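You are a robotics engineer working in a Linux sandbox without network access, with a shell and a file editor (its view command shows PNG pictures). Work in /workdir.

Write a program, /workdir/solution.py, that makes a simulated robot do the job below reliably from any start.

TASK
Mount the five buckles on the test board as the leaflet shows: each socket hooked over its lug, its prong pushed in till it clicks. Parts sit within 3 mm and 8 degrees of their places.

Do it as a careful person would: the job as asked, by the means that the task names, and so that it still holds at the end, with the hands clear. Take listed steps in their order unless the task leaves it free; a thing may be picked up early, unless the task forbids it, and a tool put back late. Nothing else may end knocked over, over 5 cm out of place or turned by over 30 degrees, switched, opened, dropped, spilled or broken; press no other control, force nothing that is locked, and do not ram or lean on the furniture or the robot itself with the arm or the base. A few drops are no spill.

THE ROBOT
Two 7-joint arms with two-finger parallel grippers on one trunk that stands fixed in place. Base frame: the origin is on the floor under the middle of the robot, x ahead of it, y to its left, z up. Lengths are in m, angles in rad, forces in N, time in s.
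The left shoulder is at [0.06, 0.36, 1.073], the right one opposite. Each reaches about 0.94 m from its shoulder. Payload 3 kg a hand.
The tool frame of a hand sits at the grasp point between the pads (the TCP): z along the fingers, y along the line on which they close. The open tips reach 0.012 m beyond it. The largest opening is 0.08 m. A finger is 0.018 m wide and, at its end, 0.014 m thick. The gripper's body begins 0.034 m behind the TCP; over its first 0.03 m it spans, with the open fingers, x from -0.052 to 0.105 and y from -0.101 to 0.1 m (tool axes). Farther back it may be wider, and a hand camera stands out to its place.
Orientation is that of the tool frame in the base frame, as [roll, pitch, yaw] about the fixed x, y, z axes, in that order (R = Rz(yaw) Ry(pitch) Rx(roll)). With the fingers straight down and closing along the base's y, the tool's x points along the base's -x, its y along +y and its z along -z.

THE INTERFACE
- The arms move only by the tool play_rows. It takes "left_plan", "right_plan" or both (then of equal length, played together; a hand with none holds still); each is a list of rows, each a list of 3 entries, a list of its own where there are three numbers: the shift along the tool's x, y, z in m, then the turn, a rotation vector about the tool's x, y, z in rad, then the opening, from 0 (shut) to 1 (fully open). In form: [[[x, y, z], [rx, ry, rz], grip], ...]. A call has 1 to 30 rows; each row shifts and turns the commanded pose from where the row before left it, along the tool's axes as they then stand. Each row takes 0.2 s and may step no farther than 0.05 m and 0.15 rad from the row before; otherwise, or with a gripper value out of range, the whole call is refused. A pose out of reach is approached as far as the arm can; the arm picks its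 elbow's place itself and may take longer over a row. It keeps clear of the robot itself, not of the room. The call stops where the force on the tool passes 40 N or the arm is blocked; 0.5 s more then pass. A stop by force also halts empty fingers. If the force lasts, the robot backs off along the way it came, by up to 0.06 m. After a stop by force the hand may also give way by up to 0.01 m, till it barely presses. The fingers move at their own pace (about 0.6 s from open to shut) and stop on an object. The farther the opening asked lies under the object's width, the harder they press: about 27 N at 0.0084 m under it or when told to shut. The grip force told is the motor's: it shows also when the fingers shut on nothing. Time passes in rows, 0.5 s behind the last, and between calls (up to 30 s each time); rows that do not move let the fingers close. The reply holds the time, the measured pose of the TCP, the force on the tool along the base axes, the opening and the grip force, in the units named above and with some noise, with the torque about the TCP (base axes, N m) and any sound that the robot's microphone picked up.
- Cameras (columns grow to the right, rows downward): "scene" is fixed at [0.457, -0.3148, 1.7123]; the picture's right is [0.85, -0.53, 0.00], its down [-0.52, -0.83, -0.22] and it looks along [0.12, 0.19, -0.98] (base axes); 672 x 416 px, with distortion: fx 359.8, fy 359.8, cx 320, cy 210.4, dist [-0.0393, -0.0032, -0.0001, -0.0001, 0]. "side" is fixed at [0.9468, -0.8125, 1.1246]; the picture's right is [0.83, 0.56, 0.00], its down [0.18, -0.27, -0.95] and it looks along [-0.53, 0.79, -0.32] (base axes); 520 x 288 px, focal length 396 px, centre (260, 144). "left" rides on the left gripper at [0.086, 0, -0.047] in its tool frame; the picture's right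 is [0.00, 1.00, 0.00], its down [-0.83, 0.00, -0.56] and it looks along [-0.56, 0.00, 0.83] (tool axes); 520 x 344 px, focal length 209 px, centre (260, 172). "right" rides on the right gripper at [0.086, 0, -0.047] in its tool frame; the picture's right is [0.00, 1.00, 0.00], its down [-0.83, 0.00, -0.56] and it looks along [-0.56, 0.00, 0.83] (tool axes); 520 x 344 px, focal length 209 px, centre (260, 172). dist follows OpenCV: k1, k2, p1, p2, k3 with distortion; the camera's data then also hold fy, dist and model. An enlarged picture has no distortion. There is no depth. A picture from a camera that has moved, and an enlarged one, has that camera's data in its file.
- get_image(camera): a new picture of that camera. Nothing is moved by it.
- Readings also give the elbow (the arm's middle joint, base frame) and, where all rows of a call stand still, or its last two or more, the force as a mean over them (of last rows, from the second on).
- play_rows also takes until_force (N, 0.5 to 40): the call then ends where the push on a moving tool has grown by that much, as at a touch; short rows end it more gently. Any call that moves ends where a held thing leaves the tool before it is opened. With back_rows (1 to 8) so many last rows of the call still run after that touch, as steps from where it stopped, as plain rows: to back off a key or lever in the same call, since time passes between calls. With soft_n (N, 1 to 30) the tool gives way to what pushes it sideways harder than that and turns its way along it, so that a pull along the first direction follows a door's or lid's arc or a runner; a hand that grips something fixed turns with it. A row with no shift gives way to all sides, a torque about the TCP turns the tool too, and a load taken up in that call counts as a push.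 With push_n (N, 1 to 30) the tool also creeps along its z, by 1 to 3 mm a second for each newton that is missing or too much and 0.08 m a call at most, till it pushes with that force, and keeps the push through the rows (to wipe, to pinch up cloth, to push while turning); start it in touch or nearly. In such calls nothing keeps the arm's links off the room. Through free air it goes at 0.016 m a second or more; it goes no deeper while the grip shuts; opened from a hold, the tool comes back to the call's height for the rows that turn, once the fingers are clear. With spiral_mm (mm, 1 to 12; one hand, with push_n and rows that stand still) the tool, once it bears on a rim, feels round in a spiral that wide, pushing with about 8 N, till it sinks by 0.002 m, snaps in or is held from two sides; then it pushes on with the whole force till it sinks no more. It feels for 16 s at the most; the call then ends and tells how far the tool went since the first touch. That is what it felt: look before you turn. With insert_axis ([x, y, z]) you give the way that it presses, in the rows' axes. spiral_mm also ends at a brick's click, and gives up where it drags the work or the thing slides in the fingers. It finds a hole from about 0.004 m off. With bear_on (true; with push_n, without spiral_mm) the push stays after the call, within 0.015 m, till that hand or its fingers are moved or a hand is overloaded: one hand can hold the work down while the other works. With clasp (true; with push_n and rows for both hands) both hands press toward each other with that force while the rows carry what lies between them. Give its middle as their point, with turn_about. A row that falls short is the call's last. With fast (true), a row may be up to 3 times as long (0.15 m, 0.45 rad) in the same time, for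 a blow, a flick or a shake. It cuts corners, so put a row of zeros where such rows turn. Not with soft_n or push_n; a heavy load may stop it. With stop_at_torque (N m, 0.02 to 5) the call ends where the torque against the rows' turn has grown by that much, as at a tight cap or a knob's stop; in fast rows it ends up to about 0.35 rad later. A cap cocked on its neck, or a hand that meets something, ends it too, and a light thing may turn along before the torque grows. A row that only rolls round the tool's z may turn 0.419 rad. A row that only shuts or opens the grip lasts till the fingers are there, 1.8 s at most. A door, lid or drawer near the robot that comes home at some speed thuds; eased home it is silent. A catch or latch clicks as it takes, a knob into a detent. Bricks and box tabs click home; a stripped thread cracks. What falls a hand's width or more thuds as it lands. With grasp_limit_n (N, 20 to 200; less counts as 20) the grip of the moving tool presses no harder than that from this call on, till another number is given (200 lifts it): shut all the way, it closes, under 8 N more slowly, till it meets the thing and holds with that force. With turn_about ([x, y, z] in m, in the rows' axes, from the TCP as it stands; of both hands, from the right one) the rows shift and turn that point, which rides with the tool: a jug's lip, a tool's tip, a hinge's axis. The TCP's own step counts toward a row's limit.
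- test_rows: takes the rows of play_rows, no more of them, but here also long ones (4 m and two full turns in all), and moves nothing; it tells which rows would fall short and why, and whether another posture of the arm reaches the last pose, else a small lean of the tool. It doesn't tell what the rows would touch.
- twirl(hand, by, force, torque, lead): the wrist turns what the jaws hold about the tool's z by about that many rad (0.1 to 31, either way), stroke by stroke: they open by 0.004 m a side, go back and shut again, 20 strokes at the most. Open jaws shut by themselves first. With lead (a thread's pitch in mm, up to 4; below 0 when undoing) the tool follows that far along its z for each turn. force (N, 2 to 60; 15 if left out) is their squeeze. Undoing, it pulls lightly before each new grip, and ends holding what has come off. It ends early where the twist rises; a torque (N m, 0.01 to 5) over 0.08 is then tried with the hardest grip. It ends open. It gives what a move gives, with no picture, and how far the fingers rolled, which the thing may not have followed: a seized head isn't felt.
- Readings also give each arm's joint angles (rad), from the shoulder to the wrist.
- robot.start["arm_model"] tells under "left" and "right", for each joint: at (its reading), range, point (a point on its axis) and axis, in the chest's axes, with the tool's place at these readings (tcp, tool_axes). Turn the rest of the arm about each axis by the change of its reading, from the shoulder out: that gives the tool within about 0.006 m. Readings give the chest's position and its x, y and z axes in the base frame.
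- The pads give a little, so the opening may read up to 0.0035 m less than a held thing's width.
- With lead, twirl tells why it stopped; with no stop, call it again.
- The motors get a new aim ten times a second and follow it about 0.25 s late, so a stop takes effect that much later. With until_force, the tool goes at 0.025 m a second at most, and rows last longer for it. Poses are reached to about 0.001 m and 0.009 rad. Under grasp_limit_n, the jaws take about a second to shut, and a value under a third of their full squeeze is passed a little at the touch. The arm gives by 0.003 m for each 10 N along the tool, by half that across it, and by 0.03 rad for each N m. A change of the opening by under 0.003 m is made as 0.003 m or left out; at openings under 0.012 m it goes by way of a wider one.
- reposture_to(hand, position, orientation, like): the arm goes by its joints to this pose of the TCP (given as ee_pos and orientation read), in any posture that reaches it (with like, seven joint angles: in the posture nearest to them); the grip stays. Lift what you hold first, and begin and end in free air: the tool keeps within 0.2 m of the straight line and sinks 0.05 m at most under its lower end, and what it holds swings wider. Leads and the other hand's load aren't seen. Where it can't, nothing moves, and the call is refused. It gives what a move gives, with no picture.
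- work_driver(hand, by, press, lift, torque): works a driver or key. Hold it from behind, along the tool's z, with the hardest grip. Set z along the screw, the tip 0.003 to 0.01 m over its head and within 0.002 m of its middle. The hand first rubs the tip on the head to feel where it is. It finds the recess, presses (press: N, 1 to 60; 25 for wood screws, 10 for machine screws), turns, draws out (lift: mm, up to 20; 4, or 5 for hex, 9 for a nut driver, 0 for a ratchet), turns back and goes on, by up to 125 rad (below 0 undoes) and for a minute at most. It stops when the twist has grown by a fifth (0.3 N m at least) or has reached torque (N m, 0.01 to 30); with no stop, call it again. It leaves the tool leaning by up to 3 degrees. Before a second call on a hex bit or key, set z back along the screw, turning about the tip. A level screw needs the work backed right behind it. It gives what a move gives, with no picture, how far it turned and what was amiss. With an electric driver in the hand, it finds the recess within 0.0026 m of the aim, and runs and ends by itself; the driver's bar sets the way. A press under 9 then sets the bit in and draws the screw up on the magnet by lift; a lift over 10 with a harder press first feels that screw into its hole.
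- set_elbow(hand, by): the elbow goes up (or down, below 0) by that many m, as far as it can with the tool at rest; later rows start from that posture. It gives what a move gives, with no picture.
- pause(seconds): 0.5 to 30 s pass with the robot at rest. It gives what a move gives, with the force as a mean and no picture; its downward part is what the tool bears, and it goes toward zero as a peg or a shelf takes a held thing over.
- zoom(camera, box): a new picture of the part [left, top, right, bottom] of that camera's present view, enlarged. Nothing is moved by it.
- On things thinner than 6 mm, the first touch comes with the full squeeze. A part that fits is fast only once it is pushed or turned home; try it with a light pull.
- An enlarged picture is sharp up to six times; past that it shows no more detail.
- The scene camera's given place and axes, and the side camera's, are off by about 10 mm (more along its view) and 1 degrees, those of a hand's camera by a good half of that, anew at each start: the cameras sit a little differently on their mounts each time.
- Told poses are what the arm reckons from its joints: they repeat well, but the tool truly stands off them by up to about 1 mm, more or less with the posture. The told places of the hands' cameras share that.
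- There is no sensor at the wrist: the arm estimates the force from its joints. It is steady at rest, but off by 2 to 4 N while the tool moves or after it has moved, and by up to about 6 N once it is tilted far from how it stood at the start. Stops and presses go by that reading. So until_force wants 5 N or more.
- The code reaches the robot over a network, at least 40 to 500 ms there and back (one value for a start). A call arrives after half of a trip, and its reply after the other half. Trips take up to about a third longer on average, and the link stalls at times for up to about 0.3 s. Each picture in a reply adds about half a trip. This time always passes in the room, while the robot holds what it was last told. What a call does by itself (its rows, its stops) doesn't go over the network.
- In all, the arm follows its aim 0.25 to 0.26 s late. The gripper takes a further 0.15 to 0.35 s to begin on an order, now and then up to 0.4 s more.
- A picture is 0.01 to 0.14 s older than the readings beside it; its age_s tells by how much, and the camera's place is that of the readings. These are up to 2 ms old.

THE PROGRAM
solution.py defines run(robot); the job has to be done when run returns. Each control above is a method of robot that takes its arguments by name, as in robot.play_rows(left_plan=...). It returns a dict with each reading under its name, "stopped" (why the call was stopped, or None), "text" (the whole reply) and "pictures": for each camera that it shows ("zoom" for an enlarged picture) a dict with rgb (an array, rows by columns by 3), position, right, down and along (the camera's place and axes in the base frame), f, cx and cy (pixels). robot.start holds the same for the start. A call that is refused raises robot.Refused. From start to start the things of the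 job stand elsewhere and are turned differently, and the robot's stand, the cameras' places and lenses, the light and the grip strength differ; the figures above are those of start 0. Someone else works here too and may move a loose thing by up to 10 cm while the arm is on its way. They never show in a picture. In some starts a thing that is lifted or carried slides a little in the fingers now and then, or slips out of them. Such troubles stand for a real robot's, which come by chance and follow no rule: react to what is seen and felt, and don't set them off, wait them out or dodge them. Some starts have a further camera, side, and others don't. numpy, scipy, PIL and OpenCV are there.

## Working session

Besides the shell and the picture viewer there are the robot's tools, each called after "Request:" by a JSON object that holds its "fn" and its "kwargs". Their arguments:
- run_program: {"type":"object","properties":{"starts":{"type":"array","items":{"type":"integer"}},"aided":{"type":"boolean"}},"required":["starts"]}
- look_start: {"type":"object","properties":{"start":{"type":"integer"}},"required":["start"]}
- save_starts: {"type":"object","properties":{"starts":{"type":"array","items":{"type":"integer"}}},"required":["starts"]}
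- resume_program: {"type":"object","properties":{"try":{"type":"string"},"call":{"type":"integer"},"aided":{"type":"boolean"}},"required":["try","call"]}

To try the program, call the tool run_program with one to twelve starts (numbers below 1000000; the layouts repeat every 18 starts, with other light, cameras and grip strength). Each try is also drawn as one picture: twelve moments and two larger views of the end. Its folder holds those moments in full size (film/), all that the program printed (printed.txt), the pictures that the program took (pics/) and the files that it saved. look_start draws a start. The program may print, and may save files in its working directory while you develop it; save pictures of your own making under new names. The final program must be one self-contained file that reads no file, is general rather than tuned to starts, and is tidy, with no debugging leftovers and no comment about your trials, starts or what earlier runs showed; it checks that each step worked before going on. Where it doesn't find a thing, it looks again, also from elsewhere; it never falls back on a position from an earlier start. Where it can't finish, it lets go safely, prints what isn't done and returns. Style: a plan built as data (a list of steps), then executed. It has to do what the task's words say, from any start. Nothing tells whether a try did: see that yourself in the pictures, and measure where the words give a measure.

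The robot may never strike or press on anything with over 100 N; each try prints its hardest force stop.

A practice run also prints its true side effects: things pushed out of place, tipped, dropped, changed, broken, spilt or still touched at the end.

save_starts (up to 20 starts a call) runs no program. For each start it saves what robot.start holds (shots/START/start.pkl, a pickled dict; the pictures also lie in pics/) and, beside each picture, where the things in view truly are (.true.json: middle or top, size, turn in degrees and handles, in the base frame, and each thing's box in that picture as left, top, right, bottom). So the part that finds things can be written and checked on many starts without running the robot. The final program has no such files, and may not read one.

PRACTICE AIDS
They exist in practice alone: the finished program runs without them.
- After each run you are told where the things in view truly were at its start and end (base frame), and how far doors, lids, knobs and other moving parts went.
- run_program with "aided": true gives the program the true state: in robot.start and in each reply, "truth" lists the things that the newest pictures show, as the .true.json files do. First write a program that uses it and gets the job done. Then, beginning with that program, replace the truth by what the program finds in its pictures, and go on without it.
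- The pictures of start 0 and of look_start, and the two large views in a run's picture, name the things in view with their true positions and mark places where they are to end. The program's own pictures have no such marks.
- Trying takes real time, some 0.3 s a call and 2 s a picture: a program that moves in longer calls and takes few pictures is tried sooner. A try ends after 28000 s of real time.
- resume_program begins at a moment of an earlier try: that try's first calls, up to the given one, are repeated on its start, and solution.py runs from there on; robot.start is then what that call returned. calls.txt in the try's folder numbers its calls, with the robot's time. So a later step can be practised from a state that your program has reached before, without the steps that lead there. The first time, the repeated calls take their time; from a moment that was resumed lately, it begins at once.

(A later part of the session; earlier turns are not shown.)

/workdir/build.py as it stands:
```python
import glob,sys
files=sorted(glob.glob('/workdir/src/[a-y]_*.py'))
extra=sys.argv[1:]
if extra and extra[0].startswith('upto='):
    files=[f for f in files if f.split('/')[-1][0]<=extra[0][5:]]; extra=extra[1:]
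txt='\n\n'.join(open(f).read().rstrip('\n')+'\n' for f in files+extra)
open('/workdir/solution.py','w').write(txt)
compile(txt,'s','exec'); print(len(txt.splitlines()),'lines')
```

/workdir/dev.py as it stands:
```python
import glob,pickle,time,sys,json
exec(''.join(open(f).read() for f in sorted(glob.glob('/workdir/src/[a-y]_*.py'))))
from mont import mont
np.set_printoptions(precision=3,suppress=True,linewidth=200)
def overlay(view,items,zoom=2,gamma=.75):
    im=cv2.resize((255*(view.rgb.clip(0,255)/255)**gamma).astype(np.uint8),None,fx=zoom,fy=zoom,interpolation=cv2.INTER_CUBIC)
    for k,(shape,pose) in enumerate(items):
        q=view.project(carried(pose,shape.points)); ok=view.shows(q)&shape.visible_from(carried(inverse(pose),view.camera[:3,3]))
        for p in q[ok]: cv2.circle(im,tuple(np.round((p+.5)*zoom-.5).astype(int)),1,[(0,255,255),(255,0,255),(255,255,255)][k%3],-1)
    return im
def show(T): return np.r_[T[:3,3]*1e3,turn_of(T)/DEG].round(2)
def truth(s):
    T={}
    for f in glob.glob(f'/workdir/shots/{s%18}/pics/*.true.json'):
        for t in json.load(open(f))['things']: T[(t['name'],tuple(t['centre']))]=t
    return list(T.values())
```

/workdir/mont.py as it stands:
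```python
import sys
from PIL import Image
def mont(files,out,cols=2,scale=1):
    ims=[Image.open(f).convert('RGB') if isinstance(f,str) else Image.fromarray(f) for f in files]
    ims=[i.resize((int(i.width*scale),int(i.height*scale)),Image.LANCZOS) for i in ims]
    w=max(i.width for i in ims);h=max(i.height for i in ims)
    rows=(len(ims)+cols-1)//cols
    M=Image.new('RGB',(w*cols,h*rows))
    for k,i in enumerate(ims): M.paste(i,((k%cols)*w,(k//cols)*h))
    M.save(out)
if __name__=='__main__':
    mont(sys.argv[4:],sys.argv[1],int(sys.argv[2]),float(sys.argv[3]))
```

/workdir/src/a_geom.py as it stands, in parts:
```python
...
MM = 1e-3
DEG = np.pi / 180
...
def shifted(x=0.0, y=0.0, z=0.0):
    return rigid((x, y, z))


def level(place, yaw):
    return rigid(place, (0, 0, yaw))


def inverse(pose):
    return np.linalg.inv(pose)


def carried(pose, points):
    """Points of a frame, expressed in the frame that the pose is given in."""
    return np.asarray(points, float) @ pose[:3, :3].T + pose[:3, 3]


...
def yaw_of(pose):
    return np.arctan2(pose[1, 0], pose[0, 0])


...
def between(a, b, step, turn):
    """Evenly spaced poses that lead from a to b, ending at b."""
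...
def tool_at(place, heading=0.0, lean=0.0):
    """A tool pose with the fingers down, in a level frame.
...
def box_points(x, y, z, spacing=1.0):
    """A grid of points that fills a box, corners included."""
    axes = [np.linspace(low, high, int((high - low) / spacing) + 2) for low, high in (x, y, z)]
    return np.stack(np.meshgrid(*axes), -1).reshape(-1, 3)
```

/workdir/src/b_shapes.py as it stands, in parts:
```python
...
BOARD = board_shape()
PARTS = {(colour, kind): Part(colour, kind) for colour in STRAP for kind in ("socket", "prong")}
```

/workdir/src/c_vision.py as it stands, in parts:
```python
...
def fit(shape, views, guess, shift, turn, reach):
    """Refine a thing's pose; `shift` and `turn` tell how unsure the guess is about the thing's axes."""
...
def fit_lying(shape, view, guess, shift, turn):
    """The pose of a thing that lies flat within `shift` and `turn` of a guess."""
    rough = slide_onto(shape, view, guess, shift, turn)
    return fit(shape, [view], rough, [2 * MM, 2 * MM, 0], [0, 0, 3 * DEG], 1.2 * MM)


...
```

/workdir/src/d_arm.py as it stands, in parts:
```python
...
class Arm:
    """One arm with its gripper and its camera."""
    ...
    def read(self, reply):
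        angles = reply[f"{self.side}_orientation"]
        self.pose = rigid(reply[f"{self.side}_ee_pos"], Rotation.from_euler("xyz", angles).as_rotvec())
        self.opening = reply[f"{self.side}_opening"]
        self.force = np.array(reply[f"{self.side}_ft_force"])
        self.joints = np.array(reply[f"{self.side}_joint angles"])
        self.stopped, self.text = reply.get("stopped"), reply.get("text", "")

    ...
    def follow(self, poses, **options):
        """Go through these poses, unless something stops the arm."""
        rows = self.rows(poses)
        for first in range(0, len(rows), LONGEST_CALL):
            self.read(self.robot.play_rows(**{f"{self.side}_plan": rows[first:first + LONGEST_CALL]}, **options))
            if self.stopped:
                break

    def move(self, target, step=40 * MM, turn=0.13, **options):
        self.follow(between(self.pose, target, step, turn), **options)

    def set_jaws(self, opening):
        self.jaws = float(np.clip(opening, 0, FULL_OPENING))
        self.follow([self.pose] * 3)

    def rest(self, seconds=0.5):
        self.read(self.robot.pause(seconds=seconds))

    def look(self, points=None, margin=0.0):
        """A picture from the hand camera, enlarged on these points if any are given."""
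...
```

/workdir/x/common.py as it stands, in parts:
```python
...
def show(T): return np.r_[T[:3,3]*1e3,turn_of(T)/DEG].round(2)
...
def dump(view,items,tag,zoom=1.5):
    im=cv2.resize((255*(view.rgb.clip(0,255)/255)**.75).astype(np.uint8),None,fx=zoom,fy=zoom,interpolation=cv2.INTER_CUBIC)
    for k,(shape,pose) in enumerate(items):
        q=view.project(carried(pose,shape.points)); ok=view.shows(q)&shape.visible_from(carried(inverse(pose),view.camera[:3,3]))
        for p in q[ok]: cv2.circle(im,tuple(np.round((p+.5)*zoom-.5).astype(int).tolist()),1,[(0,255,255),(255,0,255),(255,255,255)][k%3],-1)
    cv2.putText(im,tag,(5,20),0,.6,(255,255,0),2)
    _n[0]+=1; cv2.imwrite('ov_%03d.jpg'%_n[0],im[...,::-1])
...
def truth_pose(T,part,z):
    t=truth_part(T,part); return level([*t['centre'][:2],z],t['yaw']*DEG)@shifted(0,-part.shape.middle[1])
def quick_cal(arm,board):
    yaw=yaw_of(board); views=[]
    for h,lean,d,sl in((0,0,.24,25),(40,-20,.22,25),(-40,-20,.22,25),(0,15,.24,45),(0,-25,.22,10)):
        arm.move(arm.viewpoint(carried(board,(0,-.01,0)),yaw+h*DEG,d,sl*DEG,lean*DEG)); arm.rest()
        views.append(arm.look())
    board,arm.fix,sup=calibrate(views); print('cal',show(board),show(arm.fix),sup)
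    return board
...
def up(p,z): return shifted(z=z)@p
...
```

Request:
{"fn": "resume_program", "kwargs": {"try": "007_start0", "call": 243, "aided": true}}

```text
start 0: the program ran to its end; ended at 316 s after 27 calls; force stops 1, the hardest at 40 N; side effects: none; picture: runs/008_start0/film.png
truly, at the start (base frame, m): buckle socket middle [0.389, -0.078, 0.726], turned -62.0 degrees; buckle socket middle [0.376, 0.024, 0.726], turned -51.0 degrees; buckle socket middle [0.486, 0.178, 0.726], turned -42.0 degrees; buckle socket middle [0.417, -0.171, 0.726], turned -62.0 degrees; buckle socket middle [0.413, 0.073, 0.727], turned -42.0 degrees; buckle prong middle [0.524, -0.265, 0.726], turned -64.0 degrees; buckle prong middle [0.485, -0.233, 0.726], turned -42.0 degrees; buckle prong middle [0.596, -0.322, 0.726], turned -35.0 degrees; buckle prong middle [0.775, -0.172, 0.726], turned -49.0 degrees; buckle prong middle [0.737, -0.243, 0.727], turned -57.0 degrees; leaflet middle [0.778, 0.075, 0.853], turned -37.0 degrees; door lever middle [0.538, 0.554, 1.021], turned to -0.0 degrees (shut 0.0, open 40.0); test board middle [0.58, -0.078, 0.736], turned -45.0 degrees; bearing block middle [0.711, -0.428, 0.743], turned -39.0 degrees; bearing block middle [0.757, -0.382, 0.743], turned -31.0 degrees
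truly, at the end (base frame, m): buckle socket middle [0.389, -0.078, 0.726], turned -62.0 degrees; buckle socket middle [0.555, 0.005, 0.742], turned -45.0 degrees; buckle socket middle [0.486, 0.178, 0.726], turned -42.0 degrees; buckle socket middle [0.416, -0.172, 0.726], turned -63.0 degrees; buckle socket middle [0.687, -0.135, 0.743], turned -45.0 degrees; buckle prong middle [0.523, -0.266, 0.726], turned -62.0 degrees; buckle prong middle [0.463, -0.157, 0.726], turned -38.0 degrees; buckle prong middle [0.596, -0.322, 0.726], turned -35.0 degrees; buckle prong middle [0.775, -0.172, 0.726], turned -49.0 degrees; buckle prong middle [0.673, -0.149, 0.743], turned -45.0 degrees; test board middle [0.58, -0.078, 0.736], turned -45.0 degrees; bearing block middle [0.757, -0.382, 0.743], turned -31.0 degrees; tumbler barrel middle [0.838, -0.343, 0.769], turned 135.0 degrees; leaflet middle [0.778, 0.075, 0.853], turned -37.0 degrees; bearing block middle [0.711, -0.428, 0.743], turned -39.0 degrees; bearing block middle [0.799, -0.424, 0.743], turned -49.0 degrees
truly, parts that move: door lever turns from 0 (shut) to 40 (open) degrees: -0 at the start, -0 to -0 on the way, -0 at the end
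 0.08  1.06 -0.1  -0.23 -0.   -0.06] F [ -5.8 -23.8  13.1] open 0.0477 stop 
['stopped', 'text', 'time', 'chest position', 'chest axes', 'stops so far', 'truth', 'pictures'] None ['stops so far: 1, the hardest at 40 N']
   push rel [ 0.08  1.2  -0.1  -0.29  0.06 -0.  ] F [ -7.1 -26.4  14. ] open 0.0477 stop 
['stopped', 'text', 'time', 'chest position', 'chest axes', 'stops so far', 'truth', 'pictures'] None ['stops so far: 1, the hardest at 40 N']
time: 300.4
left_ee_pos: [0.5815, 0.2111, 1.0156]
left_orientation: [-3.142, 0.0, -3.141]
left_ft_force: [0.4, 1.7, -1.2]
left_moment: [-0.16, -0.02, 0.19]
left_opening: 0.08
left_gripper_force: 0.1
left_joint angles: [0.194, 0.047, 0.084, 2.162, -0.005, 0.932, 0.281]
left_elbow: [0.1541, 0.334, 1.3849]
right_ee_pos: [0.6607, -0.1608, 0.7492]
right_orientation: [3.135, -0.003, -2.346]
right_ft_force: [-23.5, -13.9, 14.0]
right_moment: [-0.05, -0.11, 0.09]
right_opening: 0.0477
right_gripper_force: 27.1
right_joint angles: [0.169, 0.775, 0.15, 1.831, -0.194, 0.555, -0.353]
right_elbow: [0.333, -0.3012, 1.241]
right joints allow a turn about the tool's z of: [3.142, -3.665]
chest position: [-0.0009, -0.0002, 1.073]
chest axes: [[1.0, 0.0, 0.0007], [0.0, 1.0, 0.0002], [-0.0007, -0.0002, 1.0]]
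stops so far: 1, the hardest at 40 N
   pull rel [ 0.08  1.2  -0.1  -0.29  0.06 -0.  ] F [ -5.3 -23.1  13.1] open 0.0477 stop 
   pull rel [ 0.08  1.2  -0.1  -0.29  0.06 -0.  ] F [ -3.  -18.5  10.5] open 0.0477 stop 
   pull rel [ 0.01  1.13 -0.1  -0.23 -0.06 -0.06] F [ -0.8 -13.    7.5] open 0.0477 stop 
   pull rel [ 0.01  1.13 -0.1  -0.29 -0.   -0.  ] F [ -2.2 -13.5   9.1] open 0.0477 stop 
   pull rel [ 0.01  1.13 -0.2  -0.23 -0.   -0.  ] F [-1.9 -7.8  7.5] open 0.0477 stop 
   pull rel [ 0.01  0.99 -0.1  -0.23 -0.   -0.  ] F [-1.  -5.3  6.5] open 0.0477 stop 
   pull rel [ 0.01  0.85 -0.1  -0.11 -0.06  0.06] F [ 0.8 -2.4  5.4] open 0.0477 stop 
   pull rel [-0.13  0.71 -0.1   0.11 -0.06  0.12] F [0.9 0.1 4.7] open 0.0477 stop 
   pull rel [-0.13  0.71 -0.1   0.11 -0.06  0.12] F [1.  0.1 4.5] open 0.0477 stop 
   pull rel [-0.35  0.22 -0.1   0.17 -0.11  0.23] F [1.  0.8 4. ] open 0.0477 stop 
   pull rel [-0.42  0.15 -0.1   0.17 -0.11  0.23] F [1.2 2.2 3.3] open 0.0477 stop 
   pull rel [-0.5  -0.07 -0.1   0.29 -0.11  0.12] F [1.  4.9 2.5] open 0.0477 stop 
   pull rel [-0.43 -0.14 -0.1   0.4  -0.23  0.  ] F [1.  7.  1.7] open 0.0477 stop 
   pull rel [-0.5  -0.21 -0.1   0.46 -0.23  0.  ] F [1.  9.7 0.7] open 0.0477 stop
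```

```bash
cd /workdir && head -24 runs/008_start0/printed.txt | cut -c1-260; ls runs/008_start0 runs/008_start0/pics
```

```text
   push rel [ 0.14  0.14  0.   -0.    0.    0.  ] F [ -3.  -12.8   8. ] open 0.0477 stop 
['stopped', 'text', 'time', 'chest position', 'chest axes', 'stops so far', 'truth', 'pictures'] None ['stops so far: 1, the hardest at 40 N']
   push rel [ 0.29  0.28  0.   -0.11 -0.   -0.  ] F [ -3.  -15.2   8.8] open 0.0477 stop 
['stopped', 'text', 'time', 'chest position', 'chest axes', 'stops so far', 'truth', 'pictures'] None ['stops so far: 1, the hardest at 40 N']
   push rel [ 0.29  0.42  0.2  -0.23 -0.   -0.  ] F [ -3.2 -18.6  10.3] open 0.0477 stop 
['stopped', 'text', 'time', 'chest position', 'chest axes', 'stops so far', 'truth', 'pictures'] None ['stops so far: 1, the hardest at 40 N']
   push rel [ 0.08  1.06 -0.1  -0.11 -0.   -0.06] F [ -2.7 -18.5   9.1] open 0.0477 stop 
['stopped', 'text', 'time', 'chest position', 'chest axes', 'heard', 'stops so far', 'truth', 'pictures'] None ['heard: snap', 'stops so far: 1, the hardest at 40 N']
   push rel [ 0.08  1.06 -0.1  -0.23 -0.   -0.06] F [ -5.8 -23.8  13.1] open 0.0477 stop 
['stopped', 'text', 'time', 'chest position', 'chest axes', 'stops so far', 'truth', 'pictures'] None ['stops so far: 1, the hardest at 40 N']
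   push rel [ 0.08  1.2  -0.1  -0.29  0.06 -0.  ] F [ -7.1 -26.4  14. ] open 0.0477 stop 
['stopped', 'text', 'time', 'chest position', 'chest axes', 'stops so far', 'truth', 'pictures'] None ['stops so far: 1, the hardest at 40 N']
time: 300.4
left_ee_pos: [0.5815, 0.2111, 1.0156]
left_orientation: [-3.142, 0.0, -3.141]
left_ft_force: [0.4, 1.7, -1.2]
left_moment: [-0.16, -0.02, 0.19]
left_opening: 0.08
left_gripper_force: 0.1
left_joint angles: [0.194, 0.047, 0.084, 2.162, -0.005, 0.932, 0.281]
left_elbow: [0.1541, 0.334, 1.3849]
right_ee_pos: [0.6607, -0.1608, 0.7492]
right_orientation: [3.135, -0.003, -2.346]
right_ft_force: [-23.5, -13.9, 14.0]
runs/008_start0:
calls.txt
film
film.png
ov_001.jpg
pics
printed.txt
solution.py

runs/008_start0/pics:
280_left.json
280_left.png
281_right.json
281_right.png
307_zoom.json
307_zoom.png
```

```bash
cd /workdir && python3 - <<'EOF'
s=open('src/d_arm.py').read()
s=s.replace('''self.stopped, self.text = reply.get("stopped"), reply.get("text", "")''','''self.stopped, self.heard = reply.get("stopped"), reply.get("heard")''')
open('src/d_arm.py','w').write(s)
s=open('x/e1.py').read()
T0=s[:s.index('def up(')]
open('x/t0.py','w').write(T0)
EOF
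cat > x/e3.py <<'EOF'
def look_part(arm,part,g,tag,heading=0,reach=8*MM,turn=10*DEG):
    arm.move(up(arm.pose,max(0.002,.82-arm.pose[2,3])))
    arm.move(up(g@tool_at((0,part.waist,14*MM),heading),.075)); arm.rest()
    v=arm.look(carried(g,part.shape.corners),reach)
    f=fit_lying(part.shape,v,g,reach,turn); dump(v,[(part.shape,f.pose)],part.name+tag)
    print(part.name,tag,show(inverse(g)@f.pose),f.support)
    return f.pose
def drag(arm,part,pose,heading,lean,move,N):
    y=-11.5*MM if part.kind=='prong' else part.shape.middle[1]
    tip=shifted(9*MM*np.sign(lean),0,12*MM)
    press=pose@tool_at((0,y,part.shape.top*MM),heading,lean)@inverse(tip)
    ref=press@inverse(tool_at((0,0,0)))
    arm.jaws=0
    arm.move(up(press,.06)); arm.move(up(press,.005),step=15*MM); arm.rest()
    v=arm.look(carried(pose,part.shape.corners),10*MM); dump(v,[(part.shape,pose)],'over')
    arm.move(up(press,-.006),step=1*MM,until_force=5); print('touch',show(arm.pose)-show(press),arm.force,arm.stopped)
    start=arm.pose; end=pose@move@inverse(pose)@start
    if N: arm.move(end,step=4*MM,turn=.05,push_n=N)
    else: arm.follow([up(p,-.002) for p in [start]+between(start,end,4*MM,.05)])
    print('dragged',show(arm.pose)-show(end),arm.force,arm.stopped)
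    v=arm.look(carried(pose@move,part.shape.corners),10*MM); dump(v,[(part.shape,pose@move)],'dragged')
    arm.move(up(arm.pose,.06),step=15*MM)
    arm.jaws=.06
    return look_part(arm,part,pose@move,' after',0,25*MM,30*DEG)
def run(robot):
    arm=Arm(robot,'right')
    board=quick_cal(arm,level((.58,-.078,.736),-45*DEG)); z=board[2,3]-.016
    part=PARTS['green','prong']; p=look_part(arm,part,truth_pose(T0,part,z),' before')
    p=drag(arm,part,p,0,0,level((.03,0,0),0),6)
    p=drag(arm,part,p,0,0,level((-.02,0.01,0),-30*DEG),6)
    p=drag(arm,part,p,90*DEG,0,level((.03,0.0,0),20*DEG),0)
    p=drag(arm,part,p,0,15*DEG,level((-.02,-0.02,0),0),6)
    p=drag(arm,part,p,0,-35*DEG,level((0,0.03,0),0),6)
    p=drag(arm,part,p,0,-35*DEG,level((0.02,-0.02,0),0),0)
    part=PARTS['red','socket']; p=look_part(arm,part,truth_pose(T0,part,z),' before')
    p=drag(arm,part,p,0,0,level((0,0.02,0),20*DEG),6)
    for colour,lean in(('red',15*DEG),('blue',0)):
        part=PARTS[colour,'socket']
        if colour!='red': p=look_part(arm,part,truth_pose(T0,part,z),' before')
        hold=tool_at((0,part.waist,2*MM+12*MM*np.cos(lean)+9*MM*np.sin(lean)),0,lean)
        arm.jaws=part.width+8*MM
        arm.move(up(p@hold,.015)); arm.move(p@hold,step=3*MM,until_force=8); arm.rest(); arm.set_jaws(0); arm.rest()
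        v=arm.look(carried(p,part.shape.corners),6*MM)
        f2=fit_lying(part.shape,v,p,3*MM,0); dump(v,[(part.shape,f2.pose)],part.name+' shut'); print('   shut fit',show(inverse(p)@f2.pose),f2.support,arm.opening)
        held=inverse(arm.pose)@f2.pose
        arm.move(up(arm.pose,.06),step=15*MM)
        seat=board@part.seat; goal=seat@inverse(held)
        arm.move(up(goal,.05)); arm.rest()
        g=arm.pose@held; v=arm.look(carried(g,part.shape.corners),6*MM)
        f=fit(part.shape,[v],g,[1*MM,2*MM,1*MM],[3*DEG,1*DEG,1*DEG],1.5*MM); dump(v,[(part.shape,f.pose)],part.name); print('   inhand',show(inverse(g)@f.pose),f.support)
        v=arm.look(carried(board,part.lug+box_points((-.02,.02),(-.01,.01),(0,.016))),3*MM); dump(v,[(BOARD,board)],'lug')
        def rel(): return show(inverse(seat)@arm.pose@held)
        for dx,dy in[(0,d) for d in(-.5,0,.5,1,1.5,2,2.5,3,3.5)]+[(d,1) for d in(-3,-2,2,3)]+[(0,1)]:
            g=seat@shifted(dx*MM,dy*MM)@inverse(held)
            arm.move(up(g,.024),step=10*MM); arm.move(up(g,.019),step=3*MM); arm.rest(); a=rel()
            arm.move(up(g,.008),step=1*MM,until_force=5); print(dx,dy,a[:3],rel(),carried(inverse(level((0,0,0),yaw_of(board))),arm.force).round(1),bool(arm.stopped))
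            arm.move(up(arm.pose,.024-(arm.pose[2,3]-goal[2,3])),step=4*MM)
        arm.move(up(g,.019),step=3*MM); arm.move(up(g,-.002),step=1*MM,until_force=6); print('seated',rel())
        arm.set_jaws(part.width+10*MM); arm.move(up(arm.pose,.06),step=15*MM); arm.rest()
        v=arm.look(carried(seat,part.shape.corners),10*MM); f=fit_lying(part.shape,v,seat,4*MM,5*DEG); dump(v,[(part.shape,f.pose),(BOARD,board)],'placed'); print('   placed',show(inverse(seat)@f.pose),f.support)
EOF
python3 build.py x/common.py x/t0.py x/e3.py
```

```text
644 lines
```

Request:
{"fn": "run_program", "kwargs": {"starts": [0], "aided": true}}

```text
start 0: the program ran to its end; ended at 372 s after 285 calls; force stops 0; side effects: none; picture: runs/009_start0/film.png
truly, at the start (base frame, m): buckle socket middle [0.389, -0.078, 0.726], turned -62.0 degrees; buckle socket middle [0.376, 0.024, 0.726], turned -51.0 degrees; buckle socket middle [0.486, 0.178, 0.726], turned -42.0 degrees; buckle socket middle [0.417, -0.171, 0.726], turned -62.0 degrees; buckle socket middle [0.413, 0.073, 0.727], turned -42.0 degrees; buckle prong middle [0.524, -0.265, 0.726], turned -64.0 degrees; buckle prong middle [0.485, -0.233, 0.726], turned -42.0 degrees; buckle prong middle [0.596, -0.322, 0.726], turned -35.0 degrees; buckle prong middle [0.775, -0.172, 0.726], turned -49.0 degrees; buckle prong middle [0.737, -0.243, 0.727], turned -57.0 degrees; leaflet middle [0.778, 0.075, 0.853], turned -37.0 degrees; door lever middle [0.538, 0.554, 1.021], turned to -0.0 degrees (shut 0.0, open 40.0); test board middle [0.58, -0.078, 0.736], turned -45.0 degrees; bearing block middle [0.711, -0.428, 0.743], turned -39.0 degrees; bearing block middle [0.757, -0.382, 0.743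], turned -31.0 degrees
truly, at the end (base frame, m): buckle socket middle [0.519, 0.043, 0.742], turned -45.0 degrees; buckle socket middle [0.376, 0.024, 0.726], turned -51.0 degrees; buckle socket middle [0.486, 0.178, 0.726], turned -42.0 degrees; buckle socket middle [0.638, -0.083, 0.742], turned -45.0 degrees; buckle socket middle [0.413, 0.073, 0.727], turned -42.0 degrees; buckle prong middle [0.524, -0.265, 0.726], turned -64.0 degrees; buckle prong middle [0.485, -0.233, 0.726], turned -42.0 degrees; buckle prong middle [0.618, -0.352, 0.726], turned -43.0 degrees; buckle prong middle [0.775, -0.172, 0.726], turned -49.0 degrees; buckle prong middle [0.737, -0.243, 0.727], turned -57.0 degrees; test board middle [0.58, -0.078, 0.736], turned -45.0 degrees; leaflet middle [0.778, 0.075, 0.853], turned -37.0 degrees; tumbler barrel middle [0.838, -0.343, 0.769], turned 135.0 degrees; bearing block middle [0.757, -0.382, 0.743], turned -31.0 degrees; door lever middle [0.538, 0.554, 1.021], turned to -0.0 degrees (shut 0.0, open 40.0); bearing block middle [0.711, -0.428, 0.743], turned -39.0 degrees
truly, parts that move: door lever turns from 0 (shut) to 40 (open) degrees: -0 at the start, -0 to -0 on the way, -0 at the end
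05  0.69 18.3 ] [ 0.05  1.22  9.16  0.11  0.05 -0.36] [ 2.  -0.1  1.4] False
0 1.5 [-0.62  1.13 19.48] [0.53 2.11 8.4  0.   0.23 0.08] [ 0.3  0.8 -0.4] False
0 2 [-0.67  2.56 18.86] [ 0.23  2.    8.66  0.11 -0.28  0.06] [0.8 0.5 0.1] False
0 2.5 [-0.27  2.6  19.8 ] [ 0.3   2.04 12.6  -0.   -0.22  0.08] [ 0.8  1.3 -1.7] True
0 3 [ 0.24  2.74 19.1 ] [-0.05  2.11 13.3  -0.   -0.28  0.06] [0.8 0.4 0. ] True
0 3.5 [-0.46  3.59 18.9 ] [-0.1   2.36 13.34 -0.12 -0.22 -0.04] [ 0.6 -3.8  0.4] True
-3 1 [-3.05  1.23 20.24] [-3.15  1.01 16.06  0.12  0.23  0.08] [-0.4 -0.5  0. ] True
-2 1 [-1.58  1.32 18.81] [-1.14  1.57 14.77 -0.17 -0.33 -0.07] [1.6 0.3 1.6] True
2 1 [ 2.16  0.63 18.69] [ 1.3   1.19 13.59 -0.23 -0.17 -0.02] [-3.3 -0.7  0.7] True
3 1 [ 2.28  0.69 19.6 ] [ 2.42  0.97 15.3   0.    0.34 -0.06] [-0.2 -1.5 -0.2] True
0 1 [-0.14  1.23 18.44] [ 0.02  0.98 10.09  0.29  0.05 -0.08] [2.7 3.  1.1] False
seated [ 0.42  1.23 -0.06 -0.11  0.06  0.04]
   placed [-0.02  0.41 -0.   -0.   -0.   -0.09] 0.7495353
blue socket  before [-0.22 -0.4  -0.    0.   -0.    0.38] 0.8315348
   shut fit [ 0.1   0.41  0.    0.   -0.    0.5 ] 0.65523505 0.0397
   inhand [-0.44 -0.42  0.15  0.21 -0.03 -0.03] 0.7792265
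0 -0.5 [ 0.32 -0.45 18.4 ] [ 0.15  0.68 13.4   0.   -0.   -0.19] [0.4 1.3 0.7] True
0 0 [-0.15  0.37 19.06] [-0.04  0.89 11.   -0.   -0.11  0.04] [-0.5  0.1  0.5] True
0 0.5 [ 0.66  1.35 19.64] [-0.23  0.85  8.43  0.12  0.35  0.04] [1.4 4.5 1.4] False
0 1 [ 0.3   1.39 19.2 ] [ 0.23  1.74  9.   -0.   -0.06  0.04] [-0.9  0.2  0.7] False
0 1.5 [ 0.08  1.6  19.2 ] [ 0.01  1.67  8.9  -0.   -0.06  0.04] [-1.   0.6 -0.6] False
0 2 [ 0.44  1.95 19.3 ] [ 0.65  2.02  8.7  -0.   -0.06  0.04] [-0.6  0.7  0.8] False
0 2.5 [ 0.01  2.38 18.3 ] [ 0.3   1.95  8.4  -0.   -0.06  0.04] [-1.3 -0.6 -0.6] False
0 3 [-0.48  2.9  19.74] [-0.13  1.9   7.13 -0.23 -0.06  0.04] [-0.1 -0.9 -0.1] False
0 3.5 [-0.2   3.98 18.97] [ 0.09  4.12 16.17 -0.11 -0.06  0.04] [ 0.6 -1.1  0.7] True
-3 1 [-2.85  0.59 19.2 ] [-2.69  0.73 16.07 -0.11 -0.06 -0.36] [ 0.2 -0.4  1.6] True
-2 1 [-2.98  1.18 19.4 ] [-0.24  0.96 12.6  -0.   -0.17  0.04] [ 3.3  2.6 -0.6] True
2 1 [ 2.18  0.89 19.4 ] [ 1.17  1.81 13.7   0.   -0.   -0.13] [-2.1 -0.3  2. ] True
3 1 [ 3.04  1.6  20.  ] [ 1.04  2.28 13.77 -0.11  0.   -0.24] [-2.5  0.2  0.9] True
0 1 [ 0.16  0.96 19.5 ] [ 0.21  1.43  6.86 -0.11  0.41  0.21] [ 0.   0.8 -0.7] False
seated [-0.11  1.46 -0.1   0.    0.06 -0.24]
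   placed [-0.57  0.72 -0.   -0.   -0.   -0.4 ] 0.8222151
```

```bash
cd /workdir && head -42 runs/009_start0/printed.txt | cut -c1-200; cd runs/009_start0; python3 ../../mont.py ../../tmp/o.png 4 0.45 ov_0{02,03,04,05,06,07,08,09,10,11,12,13,14,15,16,17,18,19,21,22}.jpg
```

```text
cal [578.44 -77.18 734.86   0.     0.   -44.95] [-5.26 -8.27 12.12 -0.14 -0.44  0.72] 0.93033564
green prong  before [-1.4   1.19  0.   -0.   -0.    0.45] 0.8627216
touch [  -0.12    0.09    1.51  167.93 -318.38   -0.13] [-5.3  0.2 12.1] stopped in row 8 (right hand): the force on the tool changed by as much as was asked; the commanded pose now lies on the row's 
dragged [-0.01  0.11  0.2   0.    0.    0.  ] [-0.5  1.2  6.1] None
green prong  after [-0.81 -0.19  0.   -0.    0.    0.45] 0.9296534
touch [  -0.03    0.25    1.71 -168.57  318.08   -0.05] [-1.1  0.9  1.2] stopped in row 6 (right hand): the force on the tool changed by as much as was asked; the commanded pose now lies on the row's 
dragged [ 1.22 -1.48 -0.2  -0.61 -0.39 -0.01] [ 0.2 -1.   5. ] None
green prong  after [ 1.45  0.3   0.    0.   -0.    0.97] 0.9526611
touch [   0.33    0.2     1.61 -306.72  188.25    0.2 ] [-0.6  1.   0.7] stopped in row 5 (right hand): the force on the tool changed by as much as was asked; the commanded pose now lies on the row's 
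dragged [-0.26  0.45  0.    0.13  0.25 -0.12] [-0.5  3.1  3.5] None
green prong  after [-1.5   1.4  -0.    0.    0.   -0.32] 0.94234985
touch [ 0.22  0.12  1.49  0.48  0.07 -0.48] [0.1 0.4 0.8] stopped in row 6 (right hand): the force on the tool changed by as much as was asked; the commanded pose now lies on the row's line, as far al
dragged [ 3.37  0.47  0.   -0.59 -0.37  0.33] [ 4.7  1.1 10.5] None
green prong  after [ 2.02  1.98  0.    0.   -0.    0.29] 0.9531525
touch [-0.1  -0.01  1.32  0.25  0.08  0.18] [-1.2  2.2  0.1] stopped in row 7 (right hand): the force on the tool changed by as much as was asked; the commanded pose now lies on the row's line, as far
dragged [-1.92 -3.88 -0.1  -0.06  0.07  0.17] [-2.7 -5.3 13.6] None
green prong  after [ 0.94 -4.62 -0.   -0.    0.    0.  ] 0.9426849
touch [ 0.25  0.22  1.32 -0.17  0.06  0.05] [0.2 2.  1.1] stopped in row 7 (right hand): the force on the tool changed by as much as was asked; the commanded pose now lies on the row's line, as far al
dragged [ 0.39  1.17  0.1   0.08 -0.08 -0.11] [-0.8  2.5  5. ] None
green prong  after [-1.62  3.61  0.    0.   -0.   -0.02] 0.9238524
red socket  before [-1.17 -0.23 -0.   -0.   -0.    0.22] 0.84548247
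touch [ 0.08 -0.08  2.29 -0.13  0.16 -0.44] [0.1 1.2 0.2] stopped in row 7 (right hand): the force on the tool changed by as much as was asked; the commanded pose now lies on the row's line, as far al
dragged [-0.09  0.82 -0.8   0.21 -0.02 -0.07] [-1.6 -2.   6.1] None
red socket  after [-0.84 -0.46 -0.    0.    0.   -0.59] 0.8817471
   shut fit [-0.13  0.97  0.    0.    0.    0.25] 0.4009127 0.0226
   inhand [-0.16 -0.36  0.14  0.24  0.08  0.15] 0.713215
0 -0.5 [ 0.21 -0.51 18.7 ] [ 0.18  0.55 14.1   0.    0.06  0.15] [-0.3  3.8  0.9] True
0 0 [-0.01  0.59 19.85] [0.06 1.08 8.36 0.11 0.06 0.04] [0.2 3.5 1.6] False
0 0.5 [-0.42  0.27 19.2 ] [ 0.18  1.1   8.02 -0.06  0.06  0.15] [ 0.6 -0.6 -0.3] False
0 1 [ 1.05  0.69 18.3 ] [ 0.05  1.22  9.16  0.11  0.05 -0.36] [ 2.  -0.1  1.4] False
0 1.5 [-0.62  1.13 19.48] [0.53 2.11 8.4  0.   0.23 0.08] [ 0.3  0.8 -0.4] False
0 2 [-0.67  2.56 18.86] [ 0.23  2.    8.66  0.11 -0.28  0.06] [0.8 0.5 0.1] False
0 2.5 [-0.27  2.6  19.8 ] [ 0.3   2.04 12.6  -0.   -0.22  0.08] [ 0.8  1.3 -1.7] True
0 3 [ 0.24  2.74 19.1 ] [-0.05  2.11 13.3  -0.   -0.28  0.06] [0.8 0.4 0. ] True
0 3.5 [-0.46  3.59 18.9 ] [-0.1   2.36 13.34 -0.12 -0.22 -0.04] [ 0.6 -3.8  0.4] True
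-3 1 [-3.05  1.23 20.24] [-3.15  1.01 16.06  0.12  0.23  0.08] [-0.4 -0.5  0. ] True
-2 1 [-1.58  1.32 18.81] [-1.14  1.57 14.77 -0.17 -0.33 -0.07] [1.6 0.3 1.6] True
2 1 [ 2.16  0.63 18.69] [ 1.3   1.19 13.59 -0.23 -0.17 -0.02] [-3.3 -0.7  0.7] True
3 1 [ 2.28  0.69 19.6 ] [ 2.42  0.97 15.3   0.    0.34 -0.06] [-0.2 -1.5 -0.2] True
0 1 [-0.14  1.23 18.44] [ 0.02  0.98 10.09  0.29  0.05 -0.08] [2.7 3.  1.1] False
seated [ 0.42  1.23 -0.06 -0.11  0.06  0.04]
   placed [-0.02  0.41 -0.   -0.   -0.   -0.09] 0.7495353
```

View /workdir/tmp/o.png

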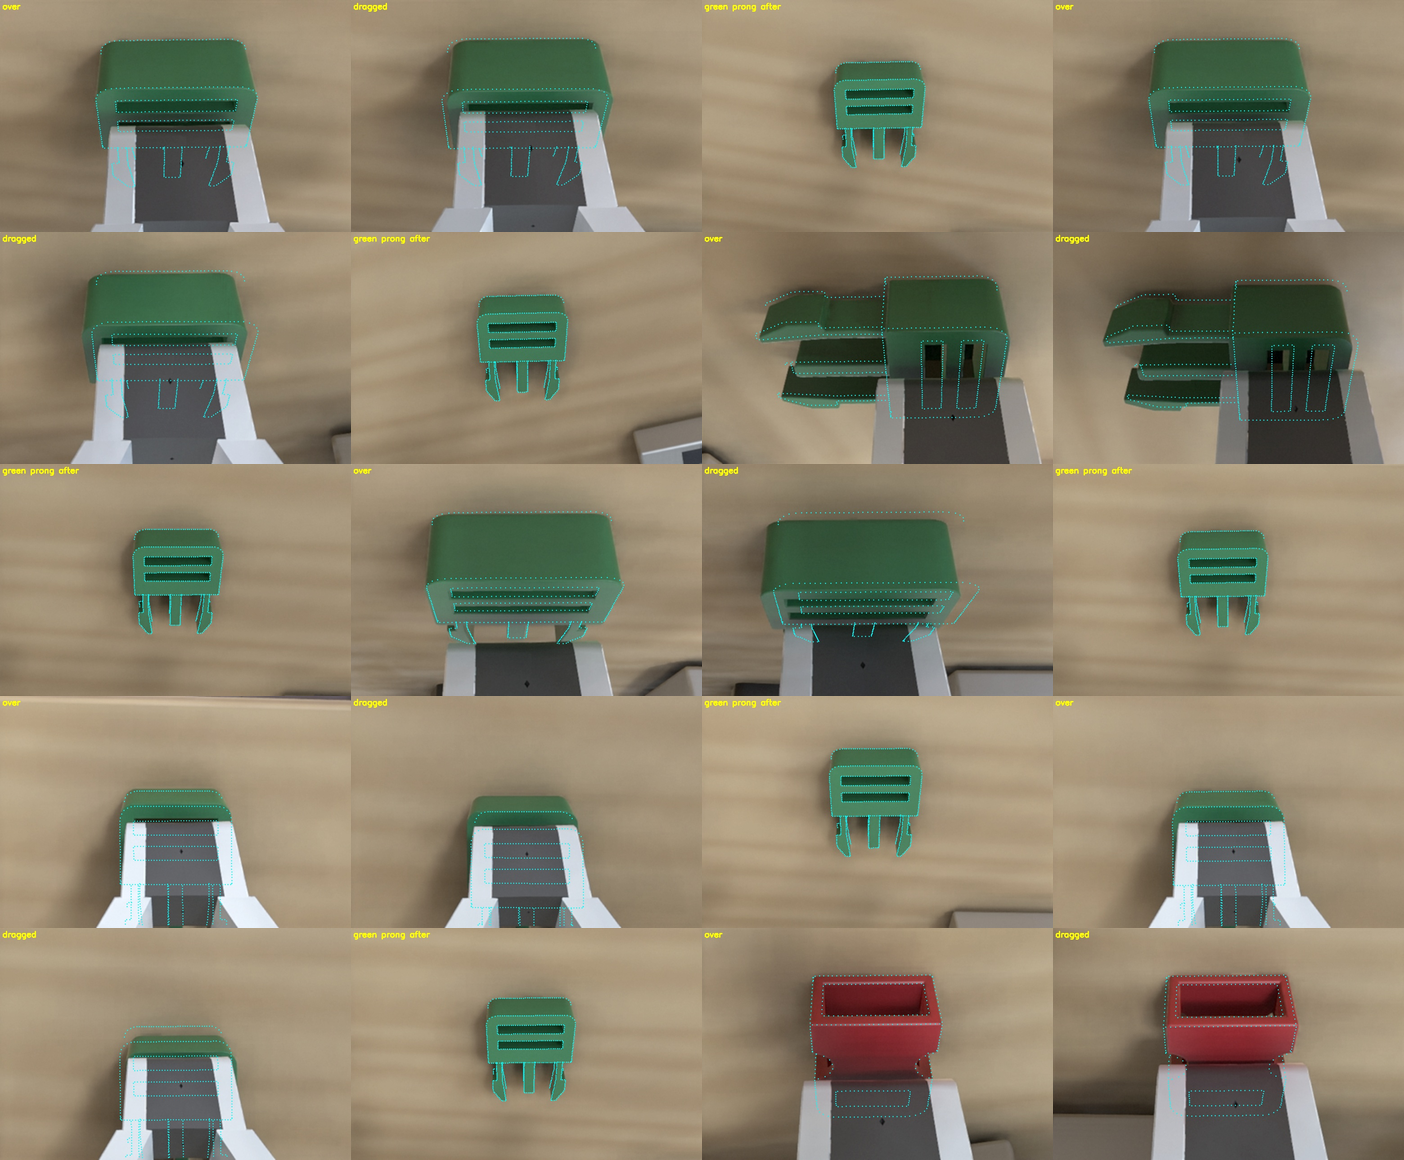

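```bash
cd /workdir && cat > t3.py <<'EOF'
from dev import *
st=pickle.load(open('shots/0/start.pkl','rb'))
for side in('left','right'):
    m=st['arm_model'][side]
    print(side,{k:v for k,v in m.items() if k!='joints'} if isinstance(m,dict) else '')
    for j in (m['joints'] if isinstance(m,dict) and 'joints' in m else []): print('  ',j)
print([k for k in st if k not in('pictures',)])
for s in range(18):
    T=truth(s); b=[t for t in T if t['name']=='test board'][0]; B=level(b['centre'],b['yaw']*DEG)
    st=pickle.load(open(f'shots/{s}/start.pkl','rb'))
    out=''
    for kind in('socket','prong'):
        for t in sorted([t for t in T if t['name']=='buckle '+kind],key=lambda t:t['size'][0]):
            p=carried(inverse(B),t['centre'])*100; out+='%3d,%3d '%(round(p[0]),round(p[1]))
        out+='| '
    print('%2d'%s,b['centre'][:2],out,st['chest position'])
EOF
python3 t3.py | cut -c1-330; grep -h -m3 -i "reach" runs/006_start0/printed.txt | cut -c1-400
```

```text
left {'at': [0.19495, 0.048, 0.0836, 2.16159, -0.00541, 0.93235, 0.28187], 'range': [[-2.86234, 2.86234], [-1.72788, 1.72788], [-2.86234, 2.86234], [0.10472, 3.03687], [-2.86234, 2.86234], [-0.57596, 3.12414], [-3.64774, 2.07694]], 'point': [[0.06, 0.36, 0.0], [0.06, 0.36, 0.0], [0.0749, 0.3571, 0.3156], [0.1541, 0.3344, 0.3117]
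right {'at': [0.08273, -0.46112, 0.09215, 2.68536, 0.05201, 0.91752, 0.13422], 'range': [[-2.86234, 2.86234], [-1.72788, 1.72788], [-2.86234, 2.86234], [0.10472, 3.03687], [-2.86234, 2.86234], [-0.57596, 3.12414], [-3.64774, 2.07694]], 'point': [[0.06, -0.36, 0.0], [0.06, -0.36, 0.0], [-0.0801, -0.3716, 0.283], [-0.0074, -0.358,
['stopped', 'text', 'time', 'left_ee_pos', 'left_orientation', 'left_ft_force', 'left_moment', 'left_opening', 'left_gripper_force', 'left_joint angles', 'left_elbow', 'right_ee_pos', 'right_orientation', 'right_ft_force', 'right_moment', 'right_opening', 'right_gripper_force', 'right_joint angles', 'right_elbow', 'chest positio
 0 [0.58, -0.078] -14,-14 -22, -7 -25, 11  -5,-18 -22, -1 |   9,-17   4,-18  18,-16  20,  7  23, -1 |  [-0.0, 0.0001, 1.0729]
reach [15.  0. 15.] 0.798 right hand would fall short: row 6 (row 6: the arm is stretched; short by 0.004 m and 0.0 rad; no clear posture reaches the last pose from here; it does with the tool turned by [0.14, -0.506, 0.0] rad
reach [15. 10. 15.] 0.8289 right hand would fall short: row 6 (row 6: the arm is stretched; short by 0.003 m and 0.0 rad; no clear posture reaches the last pose from here)
reach [15. 20. 15.] 0.8538 right hand would fall short: row 6 (row 6: the arm is stretched; short by 0.003 m and 0.0 rad; no clear posture reaches the last pose from here)Traceback (most recent call last):
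  File "/workdir/t3.py", line 9, in <module>
    T=truth(s); b=[t for t in T if t['name']=='test board'][0]; B=level(b['centre'],b['yaw']*DEG)
                  ~~~~~~~~~~~~~~~~~~~~~~~~~~~~~~~~~~~~~~~~~^^^
IndexError: list index out of range
```

```bash
cd /workdir && cat > t3.py <<'EOF'
from dev import *
st=pickle.load(open('shots/0/start.pkl','rb'))
for side in('left','right'):
    m=st['arm_model'][side]; print(np.array(m['point']).tolist(),'\n',np.array(m['axis']).round(2).tolist(),m['tcp'])
for s in range(18):
    T=truth(s); b=[t for t in T if t['name']=='test board']
    if not b: print(s,'no board'); continue
    b=b[0]; B=level(b['centre'],b['yaw']*DEG)
    st=pickle.load(open(f'shots/{s}/start.pkl','rb'))
    out=''
    for kind in('socket','prong'):
        for t in sorted([t for t in T if t['name']=='buckle '+kind],key=lambda t:t['size'][0]):
            p=carried(inverse(B),t['centre'])*100; out+='%3d,%3d '%(round(p[0]),round(p[1]))
        out+='| '
    print('%2d'%s,b['centre'][:2],out,st['chest position'][2])
EOF
python3 t3.py | cut -c1-330
```

```text
[[0.06, 0.36, 0.0], [0.06, 0.36, 0.0], [0.0749, 0.3571, 0.3156], [0.1541, 0.3344, 0.3117], [0.4976, 0.2354, 0.149], [0.4976, 0.2354, 0.149], [0.5822, 0.211, 0.042]] 
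 [[0.0, 0.0, -1.0], [0.19, 0.98, 0.0], [-0.05, 0.01, -1.0], [0.28, 0.96, -0.0], [-0.77, 0.22, 0.6], [0.28, 0.96, 0.0], [0.0, -0.0, 1.0]] [0.5822, 0.211, -0.058]
[[0.06, -0.36, 0.0], [0.06, -0.36, 0.0], [-0.0801, -0.3716, 0.283], [-0.0074, -0.358, 0.3196], [0.3436, -0.3064, 0.1511], [0.3436, -0.3064, 0.1511], [0.4307, -0.2947, 0.044]] 
 [[0.0, 0.0, 1.0], [-0.08, 1.0, 0.0], [-0.44, -0.04, 0.9], [-0.16, 0.99, -0.04], [0.79, 0.11, -0.61], [-0.13, 0.99, 0.0], [-0.0, 0.0, -1.0]] [0.4306, -0.2947, -0.056]
 0 [0.58, -0.078] -14,-14 -22, -7 -25, 11  -5,-18 -22, -1 |   9,-17   4,-18  18,-16  20,  7  23, -1 |  1.0729
1 no board
 2 [0.58, -0.148] -25,-17 -13,-18 -22,  8  -4,-17 -21, -1 |  13,-18   5,-13  21,-14  26,  7  24, -1 |  1.0729
 3 [0.615, -0.042] -24,-16  -9,-15 -22,  4  -1,-18 -20, -6 |  11,-17   7,-17  25,-14  23, 12  25, -2 |  1.0732
 4 [0.651, -0.007] -20,-10 -13,-17 -24,  6  -5,-14 -23, -2 |  16,-18   2,-16  23,-10  21,  9  23,  0 |  1.073
 5 [0.58, -0.078] -11,-14 -17,-14 -20,  7  -2,-13 -23, -4 |   9,-18   4,-17  23,-12  26, 10  21, -2 |  1.0732
 6 [0.58, -0.148] -21,-18 -13,-15 -20,  7  -3,-17 -23, -1 |  10,-17   4,-14  19,-15  21,  6  23, -4 |  1.0731
 7 [0.615, -0.042] -24,-12 -12,-17 -24,  7  -2,-17 -24, -1 |  12,-14   5,-15  20,-17  27,  3  25, -5 |  1.0729
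8 no board
 9 [0.721, -0.007] -21,-19 -15,-15 -21, 14  -6,-18 -24, -3 |   7,-13   1,-15  18,-14  20,  6  27,  0 |  1.0732
10 [0.651, -0.007] -25,-11 -15,-19 -23, 15  -5,-17 -22, -3 |  12,-15   4,-18  19,-16  24,  8  26, -3 |  1.0732
11 [0.615, -0.042] -16,-19 -14,-13 -20,  5  -2,-17 -22, -3 |  13,-18   5,-16  19,-15  21,  4  24, -4 |  1.0728
12 [0.615, -0.113] -18,-17 -11,-13 -22, 10  -4,-15 -22, -2 |  14,-13   7,-16  21,-17  23,  5  24, -4 |  1.073
13 [0.651, -0.078] -21,-14 -15,-17 -22,  6  -1,-18 -22, -4 |  16,-16   6,-12  24,-14  24,  8  23,  0 |  1.073
14 [0.651, -0.148] -20,-13  -9,-12 -22, 10  -5,-18 -23, -5 |  11,-15   2,-17  21,-14  24,  7  25, -2 |  1.073
15 [0.58, -0.078] -20,-14 -10,-12 -21,  5  -1,-17 -24, -5 |  16,-14   7,-15  24,-13  21,  8  25, -4 |  1.0732
16 [0.58, -0.078] -25,-17 -17,-17 -21,  2  -4,-15 -23, -5 |  12,-15   6,-15  22,-17  23, 11  25, -2 |  1.073
17 [0.515, 0.305] -24,-17 -15,-14 -22,  4  -4,-16 -21, -2 |  21,-13   6,-16  26,-15  27,  7  24, -5 |  1.0727
```

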